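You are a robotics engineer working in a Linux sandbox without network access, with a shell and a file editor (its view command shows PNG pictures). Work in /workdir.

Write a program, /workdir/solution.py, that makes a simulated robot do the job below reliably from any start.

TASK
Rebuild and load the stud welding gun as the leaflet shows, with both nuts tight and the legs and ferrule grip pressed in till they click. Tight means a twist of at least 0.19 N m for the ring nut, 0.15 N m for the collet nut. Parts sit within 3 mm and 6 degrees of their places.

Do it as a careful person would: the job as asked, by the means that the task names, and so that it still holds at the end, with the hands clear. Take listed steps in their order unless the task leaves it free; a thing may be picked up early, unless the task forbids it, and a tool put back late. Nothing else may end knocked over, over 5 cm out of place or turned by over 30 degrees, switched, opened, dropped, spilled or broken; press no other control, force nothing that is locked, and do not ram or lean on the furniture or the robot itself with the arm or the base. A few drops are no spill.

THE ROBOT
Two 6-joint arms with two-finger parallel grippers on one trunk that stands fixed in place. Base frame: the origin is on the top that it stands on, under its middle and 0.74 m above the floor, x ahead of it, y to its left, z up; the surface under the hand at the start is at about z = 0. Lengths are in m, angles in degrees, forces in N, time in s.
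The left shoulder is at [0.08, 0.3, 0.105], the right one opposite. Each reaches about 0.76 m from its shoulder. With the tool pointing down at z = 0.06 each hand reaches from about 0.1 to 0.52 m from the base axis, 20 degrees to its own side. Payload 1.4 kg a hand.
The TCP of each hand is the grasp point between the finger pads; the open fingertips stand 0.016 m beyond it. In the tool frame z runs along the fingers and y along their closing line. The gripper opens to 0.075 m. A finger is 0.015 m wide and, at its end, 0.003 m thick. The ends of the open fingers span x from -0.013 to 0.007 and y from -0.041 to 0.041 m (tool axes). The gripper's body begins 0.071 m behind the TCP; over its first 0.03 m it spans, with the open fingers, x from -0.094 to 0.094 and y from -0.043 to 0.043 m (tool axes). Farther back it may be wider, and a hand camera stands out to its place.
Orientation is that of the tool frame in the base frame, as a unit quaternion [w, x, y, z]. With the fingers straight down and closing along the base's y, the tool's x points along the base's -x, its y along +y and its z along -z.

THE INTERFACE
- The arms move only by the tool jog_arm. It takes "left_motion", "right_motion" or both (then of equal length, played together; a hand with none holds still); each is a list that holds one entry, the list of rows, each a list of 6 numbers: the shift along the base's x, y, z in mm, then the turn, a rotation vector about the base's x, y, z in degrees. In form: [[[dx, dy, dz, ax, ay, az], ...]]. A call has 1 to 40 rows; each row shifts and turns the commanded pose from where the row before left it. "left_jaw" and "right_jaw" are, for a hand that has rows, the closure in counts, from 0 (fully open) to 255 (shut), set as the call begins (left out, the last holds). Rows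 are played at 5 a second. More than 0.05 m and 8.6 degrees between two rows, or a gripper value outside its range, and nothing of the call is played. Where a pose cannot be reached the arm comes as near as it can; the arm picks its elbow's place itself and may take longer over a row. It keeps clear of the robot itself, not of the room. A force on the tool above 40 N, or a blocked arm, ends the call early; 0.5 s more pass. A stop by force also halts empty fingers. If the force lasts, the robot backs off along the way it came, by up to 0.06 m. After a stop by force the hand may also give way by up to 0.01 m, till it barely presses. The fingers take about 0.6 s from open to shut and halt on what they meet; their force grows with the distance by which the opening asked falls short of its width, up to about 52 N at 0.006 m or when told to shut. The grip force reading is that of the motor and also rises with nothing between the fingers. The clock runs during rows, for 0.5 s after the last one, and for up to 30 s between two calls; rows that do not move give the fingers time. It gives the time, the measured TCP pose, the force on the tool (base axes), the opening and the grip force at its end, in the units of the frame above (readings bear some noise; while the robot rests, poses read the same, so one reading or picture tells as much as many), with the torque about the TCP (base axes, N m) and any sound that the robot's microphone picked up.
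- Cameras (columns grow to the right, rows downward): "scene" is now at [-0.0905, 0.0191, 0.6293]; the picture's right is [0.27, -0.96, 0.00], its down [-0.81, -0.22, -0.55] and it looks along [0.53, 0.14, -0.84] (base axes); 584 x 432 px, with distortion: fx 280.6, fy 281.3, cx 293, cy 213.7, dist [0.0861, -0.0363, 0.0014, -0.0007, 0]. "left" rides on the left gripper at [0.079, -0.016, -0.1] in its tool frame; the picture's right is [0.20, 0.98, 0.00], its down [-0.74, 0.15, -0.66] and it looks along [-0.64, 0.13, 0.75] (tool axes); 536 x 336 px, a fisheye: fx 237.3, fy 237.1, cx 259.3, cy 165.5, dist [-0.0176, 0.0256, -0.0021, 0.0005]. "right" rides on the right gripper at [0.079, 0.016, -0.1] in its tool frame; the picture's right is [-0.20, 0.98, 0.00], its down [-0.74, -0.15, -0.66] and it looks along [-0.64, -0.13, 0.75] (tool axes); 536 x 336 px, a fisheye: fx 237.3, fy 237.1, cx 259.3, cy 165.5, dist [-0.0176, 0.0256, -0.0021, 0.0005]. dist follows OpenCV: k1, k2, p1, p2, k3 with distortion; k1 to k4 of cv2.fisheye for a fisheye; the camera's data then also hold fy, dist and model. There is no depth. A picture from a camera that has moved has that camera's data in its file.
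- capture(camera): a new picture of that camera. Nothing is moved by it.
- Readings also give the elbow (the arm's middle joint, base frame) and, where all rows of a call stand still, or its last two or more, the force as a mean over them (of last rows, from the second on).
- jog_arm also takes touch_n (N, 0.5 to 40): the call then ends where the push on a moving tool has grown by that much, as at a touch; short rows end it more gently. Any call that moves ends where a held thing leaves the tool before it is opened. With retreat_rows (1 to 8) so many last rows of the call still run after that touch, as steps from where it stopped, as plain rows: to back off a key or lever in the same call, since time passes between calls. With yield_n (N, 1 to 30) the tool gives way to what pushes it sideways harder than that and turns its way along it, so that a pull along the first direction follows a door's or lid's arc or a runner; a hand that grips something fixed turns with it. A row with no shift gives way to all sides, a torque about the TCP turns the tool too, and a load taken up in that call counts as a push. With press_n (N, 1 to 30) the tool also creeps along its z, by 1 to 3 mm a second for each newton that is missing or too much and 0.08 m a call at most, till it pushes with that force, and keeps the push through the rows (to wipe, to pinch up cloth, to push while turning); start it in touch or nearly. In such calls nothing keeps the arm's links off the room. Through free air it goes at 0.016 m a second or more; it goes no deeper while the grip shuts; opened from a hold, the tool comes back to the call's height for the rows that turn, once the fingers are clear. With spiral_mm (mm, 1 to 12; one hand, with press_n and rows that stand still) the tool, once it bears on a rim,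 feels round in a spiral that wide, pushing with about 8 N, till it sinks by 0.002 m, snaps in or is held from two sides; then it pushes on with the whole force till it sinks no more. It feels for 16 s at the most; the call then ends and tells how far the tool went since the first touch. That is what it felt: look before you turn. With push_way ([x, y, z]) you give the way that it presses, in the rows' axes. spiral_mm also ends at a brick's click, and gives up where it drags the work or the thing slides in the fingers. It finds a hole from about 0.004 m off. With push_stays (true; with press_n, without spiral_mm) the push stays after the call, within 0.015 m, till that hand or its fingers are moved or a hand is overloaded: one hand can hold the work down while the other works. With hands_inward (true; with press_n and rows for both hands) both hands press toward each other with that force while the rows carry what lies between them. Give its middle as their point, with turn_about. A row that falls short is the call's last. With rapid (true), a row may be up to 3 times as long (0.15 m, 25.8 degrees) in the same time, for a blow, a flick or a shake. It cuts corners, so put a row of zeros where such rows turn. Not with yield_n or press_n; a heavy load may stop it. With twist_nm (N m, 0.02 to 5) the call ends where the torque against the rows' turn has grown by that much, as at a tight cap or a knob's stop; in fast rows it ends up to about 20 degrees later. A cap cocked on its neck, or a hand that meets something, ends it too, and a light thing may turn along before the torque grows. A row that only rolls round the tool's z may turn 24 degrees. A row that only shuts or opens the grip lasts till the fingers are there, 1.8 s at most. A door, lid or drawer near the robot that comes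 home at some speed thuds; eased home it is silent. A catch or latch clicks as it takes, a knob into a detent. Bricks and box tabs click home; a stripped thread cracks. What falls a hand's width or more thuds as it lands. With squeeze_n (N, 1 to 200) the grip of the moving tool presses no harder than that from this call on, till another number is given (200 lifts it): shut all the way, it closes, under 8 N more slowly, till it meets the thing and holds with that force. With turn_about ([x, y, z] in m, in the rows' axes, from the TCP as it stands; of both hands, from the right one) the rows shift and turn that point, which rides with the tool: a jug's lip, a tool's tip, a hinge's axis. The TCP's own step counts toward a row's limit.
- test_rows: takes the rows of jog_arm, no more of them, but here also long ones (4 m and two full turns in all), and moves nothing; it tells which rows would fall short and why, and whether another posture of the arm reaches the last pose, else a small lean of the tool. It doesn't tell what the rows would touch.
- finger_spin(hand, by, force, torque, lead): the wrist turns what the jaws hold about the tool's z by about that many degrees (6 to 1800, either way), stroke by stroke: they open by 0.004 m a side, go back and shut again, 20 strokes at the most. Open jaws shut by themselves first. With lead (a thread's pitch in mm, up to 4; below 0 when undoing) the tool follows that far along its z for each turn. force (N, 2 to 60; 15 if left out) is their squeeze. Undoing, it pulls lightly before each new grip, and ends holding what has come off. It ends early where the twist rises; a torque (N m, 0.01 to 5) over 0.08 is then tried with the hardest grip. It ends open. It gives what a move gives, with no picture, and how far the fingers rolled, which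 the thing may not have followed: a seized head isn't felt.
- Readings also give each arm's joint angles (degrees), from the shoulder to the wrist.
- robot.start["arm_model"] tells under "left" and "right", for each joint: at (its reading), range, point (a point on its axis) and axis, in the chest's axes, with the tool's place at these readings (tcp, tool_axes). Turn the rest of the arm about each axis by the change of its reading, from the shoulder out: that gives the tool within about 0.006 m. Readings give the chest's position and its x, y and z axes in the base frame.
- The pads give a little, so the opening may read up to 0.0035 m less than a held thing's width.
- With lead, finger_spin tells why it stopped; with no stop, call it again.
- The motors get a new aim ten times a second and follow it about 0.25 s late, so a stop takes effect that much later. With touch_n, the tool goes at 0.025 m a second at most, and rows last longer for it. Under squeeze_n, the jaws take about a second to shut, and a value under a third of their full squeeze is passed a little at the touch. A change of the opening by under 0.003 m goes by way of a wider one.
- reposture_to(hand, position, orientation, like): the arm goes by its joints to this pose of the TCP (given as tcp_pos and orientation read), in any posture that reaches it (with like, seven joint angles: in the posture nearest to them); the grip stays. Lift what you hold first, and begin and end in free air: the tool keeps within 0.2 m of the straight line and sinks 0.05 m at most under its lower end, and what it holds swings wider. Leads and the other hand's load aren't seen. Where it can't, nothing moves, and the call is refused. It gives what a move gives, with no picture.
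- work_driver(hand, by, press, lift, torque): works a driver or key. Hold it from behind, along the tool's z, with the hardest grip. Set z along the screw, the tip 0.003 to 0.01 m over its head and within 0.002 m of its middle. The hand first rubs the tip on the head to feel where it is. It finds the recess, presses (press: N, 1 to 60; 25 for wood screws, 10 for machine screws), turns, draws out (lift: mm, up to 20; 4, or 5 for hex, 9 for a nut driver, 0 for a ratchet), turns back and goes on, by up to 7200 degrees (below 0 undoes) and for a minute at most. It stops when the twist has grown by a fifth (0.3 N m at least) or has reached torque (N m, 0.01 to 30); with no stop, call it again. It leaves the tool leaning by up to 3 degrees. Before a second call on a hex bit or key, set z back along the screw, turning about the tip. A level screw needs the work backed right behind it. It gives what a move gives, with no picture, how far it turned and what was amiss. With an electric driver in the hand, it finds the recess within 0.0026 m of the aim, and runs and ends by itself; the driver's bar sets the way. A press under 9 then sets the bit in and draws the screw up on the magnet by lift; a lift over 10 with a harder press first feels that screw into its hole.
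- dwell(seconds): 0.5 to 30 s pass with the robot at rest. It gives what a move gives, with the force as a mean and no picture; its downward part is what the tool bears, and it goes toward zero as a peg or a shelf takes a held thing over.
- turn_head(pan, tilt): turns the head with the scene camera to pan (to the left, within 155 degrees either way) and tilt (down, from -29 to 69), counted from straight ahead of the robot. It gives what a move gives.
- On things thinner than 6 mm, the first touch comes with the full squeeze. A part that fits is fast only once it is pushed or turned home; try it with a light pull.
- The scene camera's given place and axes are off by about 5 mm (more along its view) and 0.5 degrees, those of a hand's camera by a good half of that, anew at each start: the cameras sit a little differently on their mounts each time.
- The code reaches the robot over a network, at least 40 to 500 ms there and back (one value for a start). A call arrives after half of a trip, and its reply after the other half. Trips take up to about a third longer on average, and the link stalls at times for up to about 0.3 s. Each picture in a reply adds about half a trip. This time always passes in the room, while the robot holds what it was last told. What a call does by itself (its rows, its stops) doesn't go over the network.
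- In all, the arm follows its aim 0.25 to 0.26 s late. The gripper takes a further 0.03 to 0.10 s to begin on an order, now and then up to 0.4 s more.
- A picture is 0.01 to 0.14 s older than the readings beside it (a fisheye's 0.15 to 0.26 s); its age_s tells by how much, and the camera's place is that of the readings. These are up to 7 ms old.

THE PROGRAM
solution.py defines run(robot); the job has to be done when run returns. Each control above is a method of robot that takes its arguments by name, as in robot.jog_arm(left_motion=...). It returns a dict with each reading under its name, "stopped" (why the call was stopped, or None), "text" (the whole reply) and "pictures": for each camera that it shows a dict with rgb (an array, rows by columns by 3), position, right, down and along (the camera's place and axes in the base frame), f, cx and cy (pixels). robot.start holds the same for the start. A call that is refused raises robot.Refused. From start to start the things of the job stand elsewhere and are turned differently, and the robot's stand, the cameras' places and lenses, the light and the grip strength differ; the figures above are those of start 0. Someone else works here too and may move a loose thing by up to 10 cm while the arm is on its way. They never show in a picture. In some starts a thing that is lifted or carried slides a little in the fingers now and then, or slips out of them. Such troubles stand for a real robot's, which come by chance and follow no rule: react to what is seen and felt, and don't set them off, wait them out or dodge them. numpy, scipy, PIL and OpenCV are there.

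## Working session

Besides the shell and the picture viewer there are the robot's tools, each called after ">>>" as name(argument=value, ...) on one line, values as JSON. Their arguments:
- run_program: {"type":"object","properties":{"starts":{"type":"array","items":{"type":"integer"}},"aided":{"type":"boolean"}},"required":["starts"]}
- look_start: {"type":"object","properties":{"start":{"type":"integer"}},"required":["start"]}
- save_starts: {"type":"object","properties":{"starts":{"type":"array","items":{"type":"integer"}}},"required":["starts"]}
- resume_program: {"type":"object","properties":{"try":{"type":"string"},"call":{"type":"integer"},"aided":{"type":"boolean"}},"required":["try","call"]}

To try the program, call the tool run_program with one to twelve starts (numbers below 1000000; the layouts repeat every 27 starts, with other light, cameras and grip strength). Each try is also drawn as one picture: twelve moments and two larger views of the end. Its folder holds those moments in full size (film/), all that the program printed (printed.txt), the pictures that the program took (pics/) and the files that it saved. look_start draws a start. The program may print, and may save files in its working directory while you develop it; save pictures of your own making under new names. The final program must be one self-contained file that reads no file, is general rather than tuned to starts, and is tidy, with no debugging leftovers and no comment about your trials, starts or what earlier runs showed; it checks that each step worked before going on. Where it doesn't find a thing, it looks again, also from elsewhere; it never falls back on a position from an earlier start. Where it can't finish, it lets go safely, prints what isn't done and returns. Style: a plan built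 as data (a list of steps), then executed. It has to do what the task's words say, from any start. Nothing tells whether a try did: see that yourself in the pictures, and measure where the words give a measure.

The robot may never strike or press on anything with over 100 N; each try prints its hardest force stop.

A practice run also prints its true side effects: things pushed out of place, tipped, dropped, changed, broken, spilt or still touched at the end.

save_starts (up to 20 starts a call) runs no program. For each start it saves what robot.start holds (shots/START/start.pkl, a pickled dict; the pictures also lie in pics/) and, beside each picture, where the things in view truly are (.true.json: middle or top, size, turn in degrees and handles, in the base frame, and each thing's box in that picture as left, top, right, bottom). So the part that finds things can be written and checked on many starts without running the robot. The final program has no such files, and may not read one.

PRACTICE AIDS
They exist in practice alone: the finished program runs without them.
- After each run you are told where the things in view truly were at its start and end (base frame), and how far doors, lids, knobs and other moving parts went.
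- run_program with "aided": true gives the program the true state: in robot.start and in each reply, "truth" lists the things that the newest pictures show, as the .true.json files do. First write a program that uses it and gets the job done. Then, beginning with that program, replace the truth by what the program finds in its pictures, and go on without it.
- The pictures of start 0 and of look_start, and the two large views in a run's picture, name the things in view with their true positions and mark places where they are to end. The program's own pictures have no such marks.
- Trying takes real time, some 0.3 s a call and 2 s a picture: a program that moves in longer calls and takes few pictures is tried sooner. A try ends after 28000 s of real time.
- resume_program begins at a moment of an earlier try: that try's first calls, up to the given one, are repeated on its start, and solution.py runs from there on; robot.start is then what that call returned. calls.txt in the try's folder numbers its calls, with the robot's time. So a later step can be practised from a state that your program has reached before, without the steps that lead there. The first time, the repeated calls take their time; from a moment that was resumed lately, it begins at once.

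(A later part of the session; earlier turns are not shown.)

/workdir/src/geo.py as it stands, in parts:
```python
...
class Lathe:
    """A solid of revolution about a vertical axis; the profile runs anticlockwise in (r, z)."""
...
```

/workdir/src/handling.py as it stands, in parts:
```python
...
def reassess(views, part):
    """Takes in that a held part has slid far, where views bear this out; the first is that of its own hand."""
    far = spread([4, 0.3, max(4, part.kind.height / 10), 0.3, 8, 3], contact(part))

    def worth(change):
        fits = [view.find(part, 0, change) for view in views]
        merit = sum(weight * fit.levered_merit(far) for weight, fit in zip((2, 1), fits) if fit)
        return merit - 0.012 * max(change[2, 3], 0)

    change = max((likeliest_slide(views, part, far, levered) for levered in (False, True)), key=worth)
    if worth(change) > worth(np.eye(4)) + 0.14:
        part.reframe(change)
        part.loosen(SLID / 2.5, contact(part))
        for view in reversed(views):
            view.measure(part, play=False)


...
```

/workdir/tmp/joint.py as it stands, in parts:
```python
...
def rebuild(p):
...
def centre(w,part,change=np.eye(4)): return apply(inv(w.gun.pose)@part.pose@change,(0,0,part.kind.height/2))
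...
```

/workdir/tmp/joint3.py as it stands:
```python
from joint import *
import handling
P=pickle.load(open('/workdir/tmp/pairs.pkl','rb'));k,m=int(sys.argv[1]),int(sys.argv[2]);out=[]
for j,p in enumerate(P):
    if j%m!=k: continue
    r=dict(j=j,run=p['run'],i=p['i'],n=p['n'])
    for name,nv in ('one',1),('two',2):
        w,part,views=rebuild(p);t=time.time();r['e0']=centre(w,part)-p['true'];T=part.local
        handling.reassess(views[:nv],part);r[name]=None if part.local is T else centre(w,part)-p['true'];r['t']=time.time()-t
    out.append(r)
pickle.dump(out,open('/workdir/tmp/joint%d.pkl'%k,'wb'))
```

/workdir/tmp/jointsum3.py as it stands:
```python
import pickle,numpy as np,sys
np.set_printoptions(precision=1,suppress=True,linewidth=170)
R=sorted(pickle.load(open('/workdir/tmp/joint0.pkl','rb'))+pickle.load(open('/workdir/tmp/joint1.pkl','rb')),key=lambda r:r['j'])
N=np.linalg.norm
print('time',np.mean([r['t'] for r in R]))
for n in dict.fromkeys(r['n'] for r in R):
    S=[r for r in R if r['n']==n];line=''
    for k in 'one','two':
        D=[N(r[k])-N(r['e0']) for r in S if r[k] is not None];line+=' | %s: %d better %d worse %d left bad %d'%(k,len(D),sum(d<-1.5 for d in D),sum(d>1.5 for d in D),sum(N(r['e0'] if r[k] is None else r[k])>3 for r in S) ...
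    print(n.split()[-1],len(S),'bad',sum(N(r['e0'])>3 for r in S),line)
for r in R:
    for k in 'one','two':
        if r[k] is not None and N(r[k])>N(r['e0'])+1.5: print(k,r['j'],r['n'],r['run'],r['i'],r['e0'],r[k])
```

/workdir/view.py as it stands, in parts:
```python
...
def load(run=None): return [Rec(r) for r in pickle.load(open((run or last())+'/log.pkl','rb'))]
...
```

```bash
cd /workdir && cat > tmp/joint4.py <<'EOF'
from joint import *
import handling,things,world as W,dataclasses
P=pickle.load(open('/workdir/tmp/pairs.pkl','rb'));variant=sys.argv[1];out=[]
n='long weld stud'
if 'pip' in variant:
    shape=[Lathe([(0,.8),(3.6,.8),(3.6,48),(1,48),(1,49.8),(0,49.8)],rims=[1,2,4])]
else: shape=things.STUD
for j,p in enumerate(P):
    if p['n']!=n: continue
    r=dict(j=j,run=p['run'],i=p['i'],n=p['n'])
    w,part,views=rebuild(p);part.shape=shape;t=time.time();r['e0']=centre(w,part)-p['true'];T=part.local
    if 'far' in variant:
        handling.spread=lambda s,c,_s=spread:_s([6,*s[1:]] if s[0]==4 else s,c)
    handling.reassess(views,part);r['two']=None if part.local is T else centre(w,part)-p['true'];r['t']=time.time()-t
    out.append(r)
N=norm;D=[N(r['two'])-N(r['e0']) for r in out if r['two'] is not None]
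print(variant,len(out),'bad',sum(N(r['e0'])>3 for r in out),'changed',len(D),'better',sum(d<-1.5 for d in D),'worse',sum(d>1.5 for d in D),'left',sum(N(r['e0'] if r['two'] is None else r['two'])>3 for r in out))
print(' ; '.join('%s_%s %d %s'%(r['run'][1:3],r['run'][9:],r['i'],np.round(r['e0'],1) if r['two'] is None else str(np.round(r['two'],1))+'*') for r in out if N(r['e0'] if r['two'] is None else r['two'])>3))
EOF
(./py tmp/joint4.py base; ./py tmp/joint4.py far) & (./py tmp/joint4.py pip; ./py tmp/joint4.py pipfar); wait
```

```text
base 118 bad 29 changed 13 better 11 worse 0 left 19
43_251 92 [-0.8  4.7  1.5] ; 47_316 126 [-6.3  0.3  1.4] ; 47_316 128 [-5.5 -0.1  1.3] ; 47_316 130 [-6.9  0.2  1.7] ; 47_316 132 [-7.2 -0.8  2.1] ; 47_316 134 [-7.3  0.3  2.9] ; 47_316 136 [-7.6 -0.6  3.2] ; 47_316 138 [-7.6 -0.3  2.3] ; 47_316 140 [-8.3 -0.2  3.1] ; 47_316 142 [-7.7  0.3  2.6] ; 47_316 144 [-7.3 -0.2  2.8] ; 47_316 146 [-8.3  0.   3.2] ; 47_316 148 [-8.4 -0.7  3.9] ; 47_316 150 [-8.4 -0.5  2.7] ; 47_316 152 [-8.5 -0.7  3.8] ; 47_316 154 [-8.7 -0.5  3.7] ; 47_316 156 [-8.8  0.2  3.4] ; 47_316 162 [-7.8  0.1  2. ]* ; 47_316 166 [-4.2 -0.1 -0.9]*
pip 118 bad 29 changed 11 better 10 worse 0 left 19
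43_251 92 [-0.8  4.7  1.5] ; 47_316 126 [-6.3  0.3  1.4] ; 47_316 128 [-5.5 -0.1  1.3] ; 47_316 130 [-6.9  0.2  1.7] ; 47_316 132 [-7.2 -0.8  2.1] ; 47_316 134 [-7.3  0.3  2.9] ; 47_316 136 [-7.6 -0.6  3.2] ; 47_316 138 [-7.6 -0.3  2.3] ; 47_316 140 [-8.3 -0.2  3.1] ; 47_316 142 [-7.7  0.3  2.6] ; 47_316 144 [-7.3 -0.2  2.8] ; 47_316 146 [-8.3  0.   3.2] ; 47_316 148 [-8.4 -0.7  3.9] ; 47_316 150 [-8.4 -0.5  2.7] ; 47_316 152 [-8.5 -0.7  3.8] ; 47_316 154 [-8.7 -0.5  3.7] ; 47_316 156 [-8.8  0.2  3.4] ; 47_316 162 [-8.   0.1  3.3] ; 47_316 166 [-7.8 -0.2  3.4]
far 118 bad 29 changed 14 better 13 worse 0 left 16
43_251 92 [-0.8  4.7  1.5] ; 47_316 130 [-6.9  0.2  1.7] ; 47_316 132 [-7.2 -0.8  2.1] ; 47_316 134 [-7.3  0.3  2.9] ; 47_316 136 [-7.6 -0.6  3.2] ; 47_316 138 [-7.6 -0.3  2.3] ; 47_316 140 [-8.3 -0.2  3.1] ; 47_316 142 [-7.7  0.3  2.6] ; 47_316 144 [-7.3 -0.2  2.8] ; 47_316 146 [-8.3  0.   3.2] ; 47_316 148 [-8.4 -0.7  3.9] ; 47_316 150 [-8.4 -0.5  2.7] ; 47_316 152 [-8.5 -0.7  3.8] ; 47_316 154 [-8.7 -0.5  3.7] ; 47_316 156 [-8.8  0.2  3.4] ; 47_316 162 [-8.   0.1  3.3]
pipfar 118 bad 29 changed 13 better 12 worse 0 left 17
43_251 92 [-0.8  4.7  1.5] ; 47_316 126 [-6.3  0.3  1.4] ; 47_316 128 [-5.5 -0.1  1.3] ; 47_316 130 [-6.9  0.2  1.7] ; 47_316 132 [-7.2 -0.8  2.1] ; 47_316 134 [-7.3  0.3  2.9] ; 47_316 136 [-7.6 -0.6  3.2] ; 47_316 138 [-7.6 -0.3  2.3] ; 47_316 140 [-8.3 -0.2  3.1] ; 47_316 142 [-7.7  0.3  2.6] ; 47_316 144 [-7.3 -0.2  2.8] ; 47_316 146 [-8.3  0.   3.2] ; 47_316 148 [-8.4 -0.7  3.9] ; 47_316 150 [-8.4 -0.5  2.7] ; 47_316 152 [-8.5 -0.7  3.8] ; 47_316 154 [-8.7 -0.5  3.7] ; 47_316 156 [-8.8  0.2  3.4]
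```

```bash
cd /workdir && sed -i 's/far = spread(\[4, 0.3, max(4/far = spread([6, 0.3, max(4/' src/handling.py && grep -n "far = spread" src/handling.py && (timeout 570 ./py tmp/joint3.py 0 4 & timeout 570 ./py tmp/joint3.py 1 4; wait) ; ./py tmp/jointsum3.py; cat tmp/sol_dev.py
```

```text
64:    far = spread([6, 0.3, max(4, part.kind.height / 10), 0.3, 8, 3], contact(part))
time 0.5492617080086156
spring 49 bad 6  | one: 0 better 0 worse 0 left bad 6 | two: 6 better 1 worse 0 left bad 3
nut 47 bad 0  | one: 0 better 0 worse 0 left bad 0 | two: 0 better 0 worse 0 left bad 0
bellows 56 bad 6  | one: 5 better 0 worse 1 left bad 7 | two: 3 better 1 worse 0 left bad 5
collet 45 bad 0  | one: 2 better 0 worse 0 left bad 0 | two: 1 better 0 worse 0 left bad 0
nut 65 bad 2  | one: 1 better 0 worse 0 left bad 2 | two: 2 better 1 worse 0 left bad 1
stud 57 bad 14  | one: 0 better 0 worse 0 left bad 14 | two: 6 better 6 worse 0 left bad 8
leg 74 bad 13  | one: 7 better 6 worse 0 left bad 8 | two: 13 better 11 worse 0 left bad 3
leg 65 bad 9  | one: 11 better 7 worse 0 left bad 1 | two: 11 better 10 worse 0 left bad 1
plate 46 bad 0  | one: 0 better 0 worse 0 left bad 0 | two: 0 better 0 worse 0 left bad 0
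grip 38 bad 0  | one: 5 better 0 worse 0 left bad 0 | two: 3 better 0 worse 0 left bad 0
piston 64 bad 15  | one: 0 better 0 worse 0 left bad 15 | two: 0 better 0 worse 0 left bad 15
ferrule 40 bad 6  | one: 1 better 0 worse 0 left bad 6 | two: 0 better 0 worse 0 left bad 6
one 237 dust bellows 037_start110 77 [-0.7 -0.2 -0.4] [ 2.9 -1.  -1.8]
import sys
sys.path[:0]=['/workdir/tmp']
from harness import *
import plan,search,travel as tv,builtins
_carry=plan.carry_out;W={}
def say(text):
    e=sys.exc_info()[1]
    if e is None: return print('\n'+text)
    w=W['w'];n=STATE['tag'];dump(w,'trouble%d'%STATE['calls'])
    fr=traceback.extract_tb(e.__traceback__)
    p=w.parts.get(n)
    print('\n  !! c%d i%d'%(STATE['calls'],len(LOG)-1),str(e).replace('the '+n+' ',''),'@',fr[-2].name,*([apply(p.pose,p.middle).round().astype(int),'t%d'%lean(p.pose),'true',brief(n)] if p else []),end='')
    if not isinstance(e,Trouble): print(traceback.format_exc()[-500:])
plan.print=say
def carry(w,step):
    W['w']=w;n=getattr(step,'name','survey');tag(n);print(' |%s t%d'%(n.split()[-1],STATE['t']),end='')
    try: return _carry(w,step)
    finally:
        if n=='survey': print(' c%d'%STATE['calls'],*[p.name+' MISSING' for p in w.parts.values() if not p.found],end='')
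plan.carry_out=carry
@guarded
def run(robot): plan.run(Spy(robot))
```

>>> run_program(starts=[330,331,332,333,334,335,336,337,338,339,340,341], aided=true)

```text
start 330: the program ran to its end; ended at 1149 s after 538 calls; force stops 0; side effects: none; picture: runs/048_start330/film.png
truly, at the start (base frame, m): plunge spring middle [0.35, 0.269, 0.011], turned 132.0 degrees; gun piston middle [0.306, 0.285, 0.029], turned -148.0 degrees; dust bellows middle [0.191, 0.169, 0.011], turned -109.0 degrees; stud collet middle [0.248, -0.117, 0.019], turned -8.0 degrees; long weld stud middle [0.38, -0.145, 0.029], turned -90.0 degrees; foot plate middle [0.476, -0.176, 0.006], turned -127.0 degrees; ceramic ferrule middle [0.331, -0.252, 0.008], turned 65.0 degrees; ring nut middle [0.171, 0.037, 0.008], turned 31.0 degrees; collet nut middle [0.254, 0.239, 0.008], turned 78.0 degrees; gun leg middle [0.38, -0.195, 0.063], turned -90.0 degrees; gun leg middle [0.38, -0.245, 0.063], turned -90.0 degrees; ferrule grip middle [0.257, -0.071, 0.01], turned -126.0 degrees; leaflet middle [0.61, 0.311, 0.133], turned -98.0 degrees
truly, at the end (base frame, m): dust bellows middle [0.33, 0.1, 0.142], turned -120.0 degrees; stud collet middle [0.33, 0.1, 0.173], turned 66.0 degrees; foot plate middle [0.33, 0.099, 0.2], turned -90.0 degrees; ceramic ferrule middle [0.33, 0.099, 0.214], turned 143.0 degrees; ring nut middle [0.33, 0.1, 0.123], turned 81.0 degrees; collet nut middle [0.33, 0.1, 0.166], turned -4.0 degrees; gun leg middle [0.33, 0.146, 0.149], turned -109.0 degrees; gun leg middle [0.33, 0.054, 0.149], turned -50.0 degrees; ferrule grip middle [0.33, 0.099, 0.205], turned -100.0 degrees
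 |survey t0 c15 |spring t55 d=113.9 |piston t106 d=112.2 |nut t151 d=119.1 |nut t212 1080 0.49 |bellows t352 170:169 159:158 d=131.4 seat [-1.8  0.2 -0.5 -0.4  1.2] |collet t409 d=153.7 |nut t468 d=160.4 |nut t522 1090 0.42 |stud t690 d=172.2 |leg t743 114:114/113/114 114:114/105 d=88.9c |leg t864 d=89.9c |plate t923 d=194.7 |grip t988 d=194.2c |ferrule t1041 223:222/215 214.5:215/214/209 d=209.3
The gun is rebuilt and loaded.
real 1091 s cpu 134 s

start 331: the program ran to its end; ended at 1060 s after 520 calls; force stops 0; side effects: none; picture: runs/048_start331/film.png
truly, at the start (base frame, m): plunge spring middle [0.454, 0.294, 0.011], turned 123.0 degrees; gun piston middle [0.366, 0.306, 0.029], turned -150.0 degrees; dust bellows middle [0.35, 0.233, 0.011], turned 58.0 degrees; stud collet middle [0.295, -0.112, 0.019], turned -29.0 degrees; long weld stud middle [0.38, -0.145, 0.029], turned -90.0 degrees; foot plate middle [0.192, 0.204, 0.006], turned -143.0 degrees; ceramic ferrule middle [0.234, 0.077, 0.008], turned 138.0 degrees; ring nut middle [0.238, -0.033, 0.008], turned 55.0 degrees; collet nut middle [0.242, 0.355, 0.008], turned 104.0 degrees; gun leg middle [0.38, -0.195, 0.063], turned -90.0 degrees; gun leg middle [0.38, -0.245, 0.063], turned -90.0 degrees; ferrule grip middle [0.489, -0.18, 0.01], turned 116.0 degrees; leaflet middle [0.623, 0.329, 0.133], turned -96.0 degrees
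truly, at the end (base frame, m): gun piston middle [0.33, 0.1, 0.141], turned 180.0 degrees; dust bellows middle [0.33, 0.101, 0.142], turned 50.0 degrees; stud collet middle [0.331, 0.1, 0.173], turned 9.0 degrees; long weld stud middle [0.331, 0.1, 0.198], turned -12.0 degrees; foot plate middle [0.33, 0.101, 0.2], turned -90.0 degrees; ceramic ferrule middle [0.33, 0.101, 0.214], turned 148.0 degrees; ring nut middle [0.33, 0.1, 0.123], turned 95.0 degrees; collet nut middle [0.33, 0.1, 0.166], turned 34.0 degrees; gun leg middle [0.33, 0.146, 0.149], turned -50.0 degrees; gun leg middle [0.33, 0.054, 0.149], turned -60.0 degrees; ferrule grip middle [0.33, 0.101, 0.205], turned 122.0 degrees
 |survey t0 c15 |spring t52 d=114.5 |piston t103 d=111.2 |nut t149 d=120.3 |nut t209 1081 0.49 |bellows t352 d=130.4 |collet t404 d=153.6 |nut t453 d=160.6 |nut t507 1095 0.36 |stud t664 SLID [ 0  0  2 -1  9  1] 192:191/191 d=172.8 |leg t729 SLID [-5  0 -2  0 -2  0] d=88.2c |leg t793 114:115 d=89.8c |plate t846 d=194.9 |grip t909 SLID [ 7 -1 -4  2 10 -7] d=191.5
  !! c467 i138 did not click @ do [333 100 206] t1 true (331,100 z196-216 t0 y123) d=194.3c |ferrule t996 214.5:214/208 d=209.0
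The gun is rebuilt and loaded.
real 1020 s cpu 124 s

start 332: the program ran to its end; ended at 967 s after 548 calls; force stops 0; side effects: none; picture: runs/048_start332/film.png
truly, at the start (base frame, m): plunge spring middle [0.368, -0.062, 0.011], turned -93.0 degrees; gun piston middle [0.386, 0.242, 0.029], turned 138.0 degrees; dust bellows middle [0.248, 0.157, 0.011], turned -165.0 degrees; stud collet middle [0.283, -0.333, 0.019], turned 21.0 degrees; long weld stud middle [0.38, -0.195, 0.029], turned -90.0 degrees; foot plate middle [0.215, -0.085, 0.006], turned -160.0 degrees; ceramic ferrule middle [0.495, -0.248, 0.008], turned -76.0 degrees; ring nut middle [0.132, 0.027, 0.008], turned 161.0 degrees; collet nut middle [0.461, 0.187, 0.008], turned 46.0 degrees; gun leg middle [0.38, -0.245, 0.063], turned -90.0 degrees; gun leg middle [0.38, -0.295, 0.063], turned -90.0 degrees; ferrule grip middle [0.469, -0.145, 0.01], turned -122.0 degrees; leaflet middle [0.638, 0.336, 0.133], turned -83.0 degrees
truly, at the end (base frame, m): dust bellows middle [0.33, 0.05, 0.142], turned 174.0 degrees; stud collet middle [0.33, 0.05, 0.173], turned 96.0 degrees; foot plate middle [0.33, 0.05, 0.2], turned -90.0 degrees; ceramic ferrule middle [0.33, 0.05, 0.214], turned -58.0 degrees; ring nut middle [0.33, 0.05, 0.123], turned 161.0 degrees; collet nut middle [0.33, 0.05, 0.166], turned 4.0 degrees; gun leg middle [0.33, 0.096, 0.149], turned -54.0 degrees; gun leg middle [0.33, 0.004, 0.149], turned -44.0 degrees; ferrule grip middle [0.33, 0.05, 0.205], turned -172.0 degrees
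 |survey t0 c15 |spring t50 d=113.4 |piston t95 d=110.9 |nut t135 d=119.6 |nut t187 116 no 0.10 1079 0.52 |bellows t327 d=130.6 |collet t393 d=153.2 |nut t432 170:169 d=160.7 |nut t477 1087 0.42 |stud t610 d=172.9 |leg t655 114:114/113/114 114:115/111 d=83.3c |leg t760 114:114 d=89.6c |plate t809 d=194.4 |grip t857 205:205 d=194.7c |ferrule t912 d=207.5
The gun is rebuilt and loaded.
real 994 s cpu 128 s

start 333: the program ran to its end; ended at 965 s after 479 calls; force stops 0; side effects: none; picture: runs/048_start333/film.png
truly, at the start (base frame, m): plunge spring middle [0.129, 0.128, 0.011], turned 76.0 degrees; gun piston middle [0.267, 0.245, 0.029], turned -37.0 degrees; dust bellows middle [0.229, 0.418, 0.011], turned 46.0 degrees; stud collet middle [0.442, 0.122, 0.019], turned -150.0 degrees; long weld stud middle [0.33, -0.095, 0.029], turned -90.0 degrees; foot plate middle [0.159, 0.001, 0.006], turned 26.0 degrees; ceramic ferrule middle [0.076, -0.127, 0.008], turned -75.0 degrees; ring nut middle [0.189, 0.295, 0.008], turned 90.0 degrees; collet nut middle [0.284, 0.361, 0.008], turned 6.0 degrees; gun leg middle [0.33, -0.145, 0.063], turned -90.0 degrees; gun leg middle [0.33, -0.195, 0.063], turned -90.0 degrees; ferrule grip middle [0.423, 0.05, 0.01], turned -131.0 degrees; leaflet middle [0.483, 0.527, 0.133], turned -92.0 degrees
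truly, at the end (base frame, m): gun piston middle [0.28, 0.15, 0.141], turned -2.0 degrees; dust bellows middle [0.28, 0.15, 0.142], turned -97.0 degrees; stud collet middle [0.28, 0.15, 0.173], turned 162.0 degrees; long weld stud middle [0.28, 0.15, 0.198], turned -70.0 degrees; foot plate middle [0.28, 0.15, 0.2], turned 90.0 degrees; ceramic ferrule middle [0.28, 0.151, 0.214], turned -36.0 degrees; ring nut middle [0.28, 0.15, 0.123], turned -120.0 degrees; collet nut middle [0.28, 0.15, 0.166], turned 23.0 degrees; gun leg middle [0.28, 0.196, 0.149], turned -50.0 degrees; gun leg middle [0.28, 0.104, 0.149], turned -50.0 degrees; ferrule grip middle [0.28, 0.15, 0.205], turned 167.0 degrees; leaflet middle [0.483, 0.527, 0.133], turned -92.0 degrees
 |survey t0 c15 |spring t54 d=113.8 |piston t101 d=111.1 |nut t145 d=118.8 |nut t216 1077 0.59 |bellows t341 d=130.4 |collet t395 d=153.2 |nut t442 d=160.5 |nut t489 1088 0.68 |stud t626 d=172.6 |leg t671 114:114 d=89.0c |leg t724 114:114 d=88.4c |plate t778 d=194.1 |grip t840 d=194.2c |ferrule t900 d=207.0
The gun is rebuilt and loaded.
real 974 s cpu 120 s

start 334: the program ran to its end; ended at 881 s after 481 calls; force stops 0; side effects: none; picture: runs/048_start334/film.png
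truly, at the start (base frame, m): plunge spring middle [0.231, 0.105, 0.011], turned -38.0 degrees; gun piston middle [0.4, 0.225, 0.029], turned -74.0 degrees; dust bellows middle [0.411, 0.272, 0.011], turned 13.0 degrees; stud collet middle [0.188, 0.019, 0.019], turned -157.0 degrees; long weld stud middle [0.38, -0.145, 0.029], turned -90.0 degrees; foot plate middle [0.155, -0.222, 0.006], turned -102.0 degrees; ceramic ferrule middle [0.23, -0.067, 0.008], turned -2.0 degrees; ring nut middle [0.513, 0.017, 0.008], turned 124.0 degrees; collet nut middle [0.232, 0.016, 0.008], turned 0.0 degrees; gun leg middle [0.38, -0.195, 0.063], turned -90.0 degrees; gun leg middle [0.38, -0.245, 0.063], turned -90.0 degrees; ferrule grip middle [0.457, -0.21, 0.01], turned -55.0 degrees; leaflet middle [0.616, 0.422, 0.133], turned -98.0 degrees
truly, at the end (base frame, m): gun piston middle [0.33, 0.1, 0.141], turned -91.0 degrees; dust bellows middle [0.33, 0.1, 0.142], turned 21.0 degrees; stud collet middle [0.33, 0.1, 0.173], turned -97.0 degrees; long weld stud middle [0.33, 0.1, 0.198], turned -79.0 degrees; foot plate middle [0.33, 0.1, 0.2], turned -90.0 degrees; ceramic ferrule middle [0.329, 0.1, 0.214], turned 59.0 degrees; ring nut middle [0.33, 0.1, 0.123], turned 110.0 degrees; collet nut middle [0.33, 0.1, 0.166], turned -11.0 degrees; gun leg middle [0.33, 0.146, 0.149], turned -50.0 degrees; gun leg middle [0.33, 0.054, 0.149], turned -49.0 degrees; ferrule grip middle [0.33, 0.1, 0.205], turned 24.0 degrees
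 |survey t0 c16 |spring t48 d=112.2 |piston t99 d=111.1 |nut t136 d=118.5 |nut t184 1079 0.58 |bellows t311 d=131.0 |collet t358 d=153.4 |nut t397 d=160.9 |nut t444 1086 0.46 |stud t572 d=172.6 |leg t611 d=88.5c |leg t661 114:114 d=89.9c |plate t706 SLID [-5  0  2  0 -2  1] d=194.6 |grip t775 205:205 d=194.4c |ferrule t823 d=208.9
The gun is rebuilt and loaded.
real 955 s cpu 128 s

start 335: the program ran to its end; ended at 1031 s after 514 calls; force stops 0; side effects: none; picture: runs/048_start335/film.png
truly, at the start (base frame, m): plunge spring middle [0.135, 0.061, 0.011], turned -24.0 degrees; gun piston middle [0.281, 0.257, 0.029], turned -39.0 degrees; dust bellows middle [0.199, 0.341, 0.011], turned 15.0 degrees; stud collet middle [0.429, 0.144, 0.019], turned 93.0 degrees; long weld stud middle [0.33, -0.145, 0.029], turned -90.0 degrees; foot plate middle [0.185, -0.371, 0.006], turned -134.0 degrees; ceramic ferrule middle [0.147, 0.013, 0.008], turned 74.0 degrees; ring nut middle [0.265, -0.027, 0.008], turned 4.0 degrees; collet nut middle [0.276, 0.464, 0.008], turned 178.0 degrees; gun leg middle [0.33, -0.195, 0.063], turned -90.0 degrees; gun leg middle [0.33, -0.245, 0.063], turned -90.0 degrees; ferrule grip middle [0.262, -0.162, 0.01], turned -75.0 degrees; leaflet middle [0.576, 0.408, 0.133], turned -90.0 degrees
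truly, at the end (base frame, m): gun piston middle [0.28, 0.1, 0.141], turned -92.0 degrees; dust bellows middle [0.28, 0.1, 0.142], turned 74.0 degrees; stud collet middle [0.28, 0.1, 0.173], turned 96.0 degrees; foot plate middle [0.28, 0.099, 0.2], turned -90.0 degrees; ceramic ferrule middle [0.28, 0.099, 0.214], turned 56.0 degrees; ring nut middle [0.28, 0.1, 0.123], turned 6.0 degrees; collet nut middle [0.28, 0.1, 0.166], turned 96.0 degrees; gun leg middle [0.28, 0.146, 0.149], turned -60.0 degrees; gun leg middle [0.28, 0.054, 0.149], turned -30.0 degrees; ferrule grip middle [0.28, 0.099, 0.205], turned 20.0 degrees; leaflet middle [0.576, 0.408, 0.133], turned -90.0 degrees
 |survey t0 c15 |spring t56 d=112.3 |piston t105 d=110.6 |nut t150 d=118.3 |nut t203 1081 0.53 |bellows t333 d=130.9 |collet t383 d=153.6 |nut t427 d=160.6 |nut t479 1102 0.49 |stud t636 d=172.7 |leg t682 114:114/106 d=88.5c |leg t757 d=90.0c |plate t810 d=194.7 |grip t914 SLID [-5  0  1  1  1 -4] d=194.8c |ferrule t970 d=208.6
The gun is rebuilt and loaded.
real 1009 s cpu 133 s

start 336: the program ran to its end; ended at 894 s after 491 calls; force stops 0; side effects: none; picture: runs/048_start336/film.png
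truly, at the start (base frame, m): plunge spring middle [0.174, 0.061, 0.011], turned -152.0 degrees; gun piston middle [0.351, 0.34, 0.029], turned 38.0 degrees; dust bellows middle [0.345, 0.426, 0.011], turned -18.0 degrees; stud collet middle [0.435, 0.096, 0.019], turned 156.0 degrees; long weld stud middle [0.38, -0.095, 0.029], turned -90.0 degrees; foot plate middle [0.287, -0.245, 0.006], turned 175.0 degrees; ceramic ferrule middle [0.292, 0.029, 0.008], turned 56.0 degrees; ring nut middle [0.245, 0.465, 0.008], turned 35.0 degrees; collet nut middle [0.189, 0.131, 0.008], turned 119.0 degrees; gun leg middle [0.38, -0.145, 0.063], turned -90.0 degrees; gun leg middle [0.38, -0.195, 0.063], turned -90.0 degrees; ferrule grip middle [0.523, 0.082, 0.01], turned 97.0 degrees; leaflet middle [0.636, 0.485, 0.133], turned -98.0 degrees
truly, at the end (base frame, m): gun piston middle [0.33, 0.15, 0.141], turned -1.0 degrees; dust bellows middle [0.33, 0.15, 0.142], turned -96.0 degrees; stud collet middle [0.33, 0.15, 0.173], turned 135.0 degrees; long weld stud middle [0.329, 0.15, 0.198], turned 0.0 degrees; foot plate middle [0.329, 0.15, 0.2], turned -90.0 degrees; ceramic ferrule middle [0.329, 0.149, 0.214], turned 64.0 degrees; ring nut middle [0.33, 0.15, 0.123], turned -35.0 degrees; collet nut middle [0.33, 0.15, 0.166], turned 128.0 degrees; gun leg middle [0.33, 0.196, 0.149], turned -63.0 degrees; gun leg middle [0.33, 0.104, 0.149], turned -50.0 degrees; ferrule grip middle [0.329, 0.15, 0.205], turned 63.0 degrees
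 |survey t0 c15 |spring t53 d=111.9 |piston t105 d=111.0 |nut t143 d=119.8 |nut t191 1088 0.69 |bellows t307 d=130.7 |collet t356 d=154.2 |nut t398 d=160.8 |nut t442 1090 0.51 |stud t589 d=172.1 |leg t630 d=88.6c |leg t686 d=88.4c |plate t741 d=193.8 |grip t788 d=194.7c |ferrule t841 d=209.0
The gun is rebuilt and loaded.
real 932 s cpu 118 s

start 337: the program ran to its end; ended at 948 s after 513 calls; force stops 0; side effects: none; picture: runs/048_start337/film.png
truly, at the start (base frame, m): plunge spring middle [0.454, 0.071, 0.011], turned -172.0 degrees; gun piston middle [0.345, 0.413, 0.029], turned 111.0 degrees; dust bellows middle [0.292, 0.355, 0.011], turned -178.0 degrees; stud collet middle [0.442, -0.024, 0.019], turned 165.0 degrees; long weld stud middle [0.38, -0.095, 0.029], turned -90.0 degrees; foot plate middle [0.247, -0.115, 0.006], turned 11.0 degrees; ceramic ferrule middle [0.296, 0.013, 0.008], turned -141.0 degrees; ring nut middle [0.403, 0.305, 0.008], turned -39.0 degrees; collet nut middle [0.178, 0.153, 0.008], turned 94.0 degrees; gun leg middle [0.38, -0.145, 0.063], turned -90.0 degrees; gun leg middle [0.38, -0.195, 0.063], turned -90.0 degrees; ferrule grip middle [0.21, 0.036, 0.01], turned 174.0 degrees; leaflet middle [0.635, 0.471, 0.133], turned -98.0 degrees
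truly, at the end (base frame, m): gun piston middle [0.33, 0.15, 0.141], turned 88.0 degrees; dust bellows middle [0.33, 0.15, 0.142], turned 132.0 degrees; stud collet middle [0.33, 0.15, 0.173], turned -178.0 degrees; long weld stud middle [0.33, 0.15, 0.198], turned 1.0 degrees; foot plate middle [0.329, 0.15, 0.2], turned 90.0 degrees; ceramic ferrule middle [0.33, 0.15, 0.214], turned -131.0 degrees; ring nut middle [0.33, 0.15, 0.123], turned -29.0 degrees; collet nut middle [0.33, 0.15, 0.166], turned 47.0 degrees; gun leg middle [0.33, 0.196, 0.149], turned -50.0 degrees; gun leg middle [0.33, 0.104, 0.149], turned -70.0 degrees; ferrule grip middle [0.329, 0.15, 0.205], turned -136.0 degrees
 |survey t0 c15 |spring t51 d=113.4 |piston t97 125:125/116 d=112.4 |nut t152 d=119.0 |nut t197 1080 0.48 |bellows t322 d=130.6 |collet t373 d=154.8 |nut t415 d=161.0 |nut t461 1087 0.77 |stud t605 d=172.9 |leg t651 114:115 d=88.5c |leg t712 114:115/101 d=89.0c |plate t772 d=194.1 |grip t830 d=194.3c |ferrule t877 214.5:214/207 d=207.5
The gun is rebuilt and loaded.
real 975 s cpu 122 s

start 338: the program ran to its end; ended at 974 s after 537 calls; force stops 0; side effects: none; picture: runs/048_start338/film.png
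truly, at the start (base frame, m): plunge spring middle [0.152, 0.125, 0.011], turned 104.0 degrees; gun piston middle [0.226, 0.306, 0.029], turned -44.0 degrees; dust bellows middle [0.328, 0.258, 0.011], turned -129.0 degrees; stud collet middle [0.329, -0.117, 0.019], turned -42.0 degrees; long weld stud middle [0.38, -0.145, 0.029], turned -90.0 degrees; foot plate middle [0.232, -0.088, 0.006], turned -7.0 degrees; ceramic ferrule middle [0.185, -0.023, 0.008], turned -165.0 degrees; ring nut middle [0.24, 0.252, 0.008], turned -91.0 degrees; collet nut middle [0.232, 0.466, 0.008], turned 163.0 degrees; gun leg middle [0.38, -0.195, 0.063], turned -90.0 degrees; gun leg middle [0.38, -0.245, 0.063], turned -90.0 degrees; ferrule grip middle [0.3, -0.347, 0.01], turned -8.0 degrees; leaflet middle [0.556, 0.392, 0.133], turned -75.0 degrees
truly, at the end (base frame, m): gun piston middle [0.33, 0.1, 0.141], turned 0.0 degrees; dust bellows middle [0.33, 0.1, 0.142], turned -129.0 degrees; stud collet middle [0.33, 0.1, 0.173], turned 3.0 degrees; foot plate middle [0.329, 0.1, 0.2], turned -90.0 degrees; ceramic ferrule middle [0.329, 0.1, 0.214], turned 175.0 degrees; ring nut middle [0.33, 0.1, 0.123], turned -131.0 degrees; collet nut middle [0.33, 0.1, 0.166], turned 22.0 degrees; gun leg middle [0.33, 0.146, 0.149], turned -50.0 degrees; gun leg middle [0.33, 0.054, 0.149], turned -23.0 degrees; ferrule grip middle [0.329, 0.1, 0.205], turned 5.0 degrees; leaflet middle [0.556, 0.392, 0.133], turned -75.0 degrees
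 |survey t0 c15 |spring t51 d=114.5 |piston t92 d=111.3 |nut t132 d=119.1 |nut t183 1081 0.53 |bellows t315 d=130.9 |collet t360 d=153.5 |nut t402 179:179/169 d=160.7 |nut t463 1085 0.45 |stud t607 SLID [-2  0  5 -1 10  2] SLID [ 4  0 -2  0 -2  3] d=174.7 |leg t651 d=88.6c |leg t706 114:115/114/113 114:116/103 d=89.0c |plate t803 d=194.2 |grip t861 205:205/195 d=194.8c |ferrule t921 d=207.6
The gun is rebuilt and loaded.
real 1005 s cpu 133 s

start 339: the program ran to its end; ended at 934 s after 495 calls; force stops 0; side effects: none; picture: runs/048_start339/film.png
truly, at the start (base frame, m): plunge spring middle [0.372, 0.219, 0.011], turned 147.0 degrees; dust bellows middle [0.153, 0.509, 0.011], turned -17.0 degrees; stud collet middle [0.258, 0.001, 0.019], turned 27.0 degrees; long weld stud middle [0.33, -0.095, 0.029], turned -90.0 degrees; foot plate middle [0.43, 0.054, 0.006], turned -96.0 degrees; ceramic ferrule middle [0.255, -0.178, 0.008], turned 121.0 degrees; ring nut middle [0.306, 0.377, 0.008], turned -177.0 degrees; collet nut middle [0.299, 0.561, 0.008], turned 63.0 degrees; gun leg middle [0.33, -0.145, 0.063], turned -90.0 degrees; gun leg middle [0.33, -0.195, 0.063], turned -90.0 degrees; ferrule grip middle [0.191, 0.251, 0.01], turned -69.0 degrees; leaflet middle [0.566, 0.453, 0.133], turned -78.0 degrees
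truly, at the end (base frame, m): gun piston middle [0.28, 0.15, 0.141], turned 178.0 degrees; dust bellows middle [0.28, 0.15, 0.142], turned -178.0 degrees; stud collet middle [0.28, 0.15, 0.173], turned 26.0 degrees; long weld stud middle [0.28, 0.15, 0.198], turned -10.0 degrees; foot plate middle [0.28, 0.15, 0.2], turned -90.0 degrees; ceramic ferrule middle [0.28, 0.15, 0.214], turned 152.0 degrees; ring nut middle [0.28, 0.15, 0.123], turned 133.0 degrees; collet nut middle [0.28, 0.15, 0.166], turned 2.0 degrees; gun leg middle [0.28, 0.196, 0.149], turned -50.0 degrees; gun leg middle [0.28, 0.104, 0.149], turned -50.0 degrees; ferrule grip middle [0.28, 0.15, 0.205], turned -52.0 degrees; leaflet middle [0.566, 0.453, 0.133], turned -78.0 degrees
 |survey t0 c15 |spring t53 d=115.6 |piston t96 d=111.5 |nut t137 d=119.2 |nut t186 1078 0.80 |bellows t306 d=130.8 seat [ 0.8 -1.6 -0.8 -0.6 -0.6] |collet t361 d=153.2 |nut t403 d=161.2 |nut t451 1087 0.48 |stud t597 d=172.6 |leg t643 114:113 d=88.9c |leg t697 d=88.1c |plate t748 d=194.7 |grip t802/193 d=193.4c |ferrule t870 214.5:214 d=209.0
The gun is rebuilt and loaded.
real 957 s cpu 122 s

start 340: the program ran to its end; ended at 1135 s after 524 calls; force stops 0; side effects: none; picture: runs/048_start340/film.png
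truly, at the start (base frame, m): plunge spring middle [0.228, 0.234, 0.011], turned 93.0 degrees; gun piston middle [0.068, -0.144, 0.029], turned -18.0 degrees; dust bellows middle [0.365, -0.066, 0.011], turned 15.0 degrees; stud collet middle [0.343, -0.248, 0.019], turned -88.0 degrees; long weld stud middle [0.33, -0.395, 0.029], turned -90.0 degrees; foot plate middle [0.06, -0.472, 0.006], turned 49.0 degrees; ceramic ferrule middle [0.124, -0.224, 0.008], turned 75.0 degrees; ring nut middle [0.292, -0.008, 0.008], turned -87.0 degrees; collet nut middle [0.156, -0.146, 0.008], turned 90.0 degrees; gun leg middle [0.33, -0.445, 0.063], turned -90.0 degrees; gun leg middle [0.33, -0.495, 0.063], turned -90.0 degrees; ferrule grip middle [0.392, -0.553, 0.01], turned -39.0 degrees; leaflet middle [0.518, 0.097, 0.133], turned -91.0 degrees
truly, at the end (base frame, m): gun piston middle [0.28, -0.15, 0.141], turned -1.0 degrees; dust bellows middle [0.28, -0.15, 0.142], turned 74.0 degrees; long weld stud middle [0.279, -0.149, 0.198], turned 39.0 degrees; foot plate middle [0.28, -0.15, 0.2], turned -90.0 degrees; ceramic ferrule middle [0.279, -0.15, 0.214], turned 109.0 degrees; ring nut middle [0.28, -0.15, 0.123], turned -88.0 degrees; collet nut middle [0.28, -0.15, 0.166], turned -22.0 degrees; gun leg middle [0.28, -0.104, 0.149], turned -18.0 degrees; gun leg middle [0.28, -0.196, 0.149], turned 20.0 degrees; ferrule grip middle [0.28, -0.15, 0.205], turned 31.0 degrees
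 |survey t0 c20 |spring t68 d=114.8 |piston t132 d=110.4 |nut t183 d=118.7 |nut t239 1081 0.77 |bellows t367 d=130.5 |collet t422 d=153.4 |nut t471 d=161.0 |nut t525 1090 0.54 |stud t684 d=172.5 |leg t737 114:114/106 d=90.5c |leg t812 114:114 d=89.9c |plate t870 d=194.4 |grip t985 205:205/197 d=195.2c |ferrule t1052 SLID [ 6  0  0 -1  3  0] SLID [-4  0  1  0  0  0] 214.5:222 d=208.7
The gun is rebuilt and loaded.
real 1084 s cpu 145 s

start 341: the program ran to its end; ended at 907 s after 502 calls; force stops 0; side effects: none; picture: runs/048_start341/film.png
truly, at the start (base frame, m): plunge spring middle [0.264, -0.254, 0.011], turned -23.0 degrees; gun piston middle [0.334, 0.286, 0.029], turned 37.0 degrees; dust bellows middle [0.483, 0.258, 0.011], turned 175.0 degrees; stud collet middle [0.425, -0.144, 0.019], turned -163.0 degrees; long weld stud middle [0.38, -0.245, 0.029], turned -90.0 degrees; foot plate middle [0.199, 0.111, 0.006], turned -89.0 degrees; ceramic ferrule middle [0.362, -0.429, 0.008], turned -3.0 degrees; ring nut middle [0.378, 0.181, 0.008], turned -95.0 degrees; collet nut middle [0.427, 0.072, 0.008], turned 145.0 degrees; gun leg middle [0.38, -0.295, 0.063], turned -90.0 degrees; gun leg middle [0.38, -0.345, 0.063], turned -90.0 degrees; ferrule grip middle [0.541, -0.08, 0.01], turned -90.0 degrees; leaflet middle [0.634, 0.306, 0.133], turned -86.0 degrees
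truly, at the end (base frame, m): dust bellows middle [0.33, 0.0, 0.142], turned 156.0 degrees; stud collet middle [0.33, 0.0, 0.173], turned -173.0 degrees; foot plate middle [0.33, 0.0, 0.2], turned -90.0 degrees; ceramic ferrule middle [0.33, 0.0, 0.214], turned 37.0 degrees; ring nut middle [0.33, 0.0, 0.123], turned -96.0 degrees; collet nut middle [0.33, 0.0, 0.166], turned 134.0 degrees; gun leg middle [0.33, 0.046, 0.149], turned -40.0 degrees; gun leg middle [0.33, -0.046, 0.149], turned -40.0 degrees; ferrule grip middle [0.33, 0.0, 0.205], turned -71.0 degrees
 |survey t0 c15 |spring t50 d=115.2 |piston t94 d=110.4 |nut t136 d=120.3 |nut t183 1084 0.69 |bellows t329 d=131.1 |collet t376 d=153.8 |nut t416 d=160.5 |nut t462 1089 0.36 |stud t604 d=172.6 |leg t648 114:114 d=90.0c |leg t695 d=89.9c |plate t745 d=194.4 |grip t797 205:205/196 d=195.1c |ferrule t856 d=208.6
The gun is rebuilt and loaded.
real 929 s cpu 123 s
```

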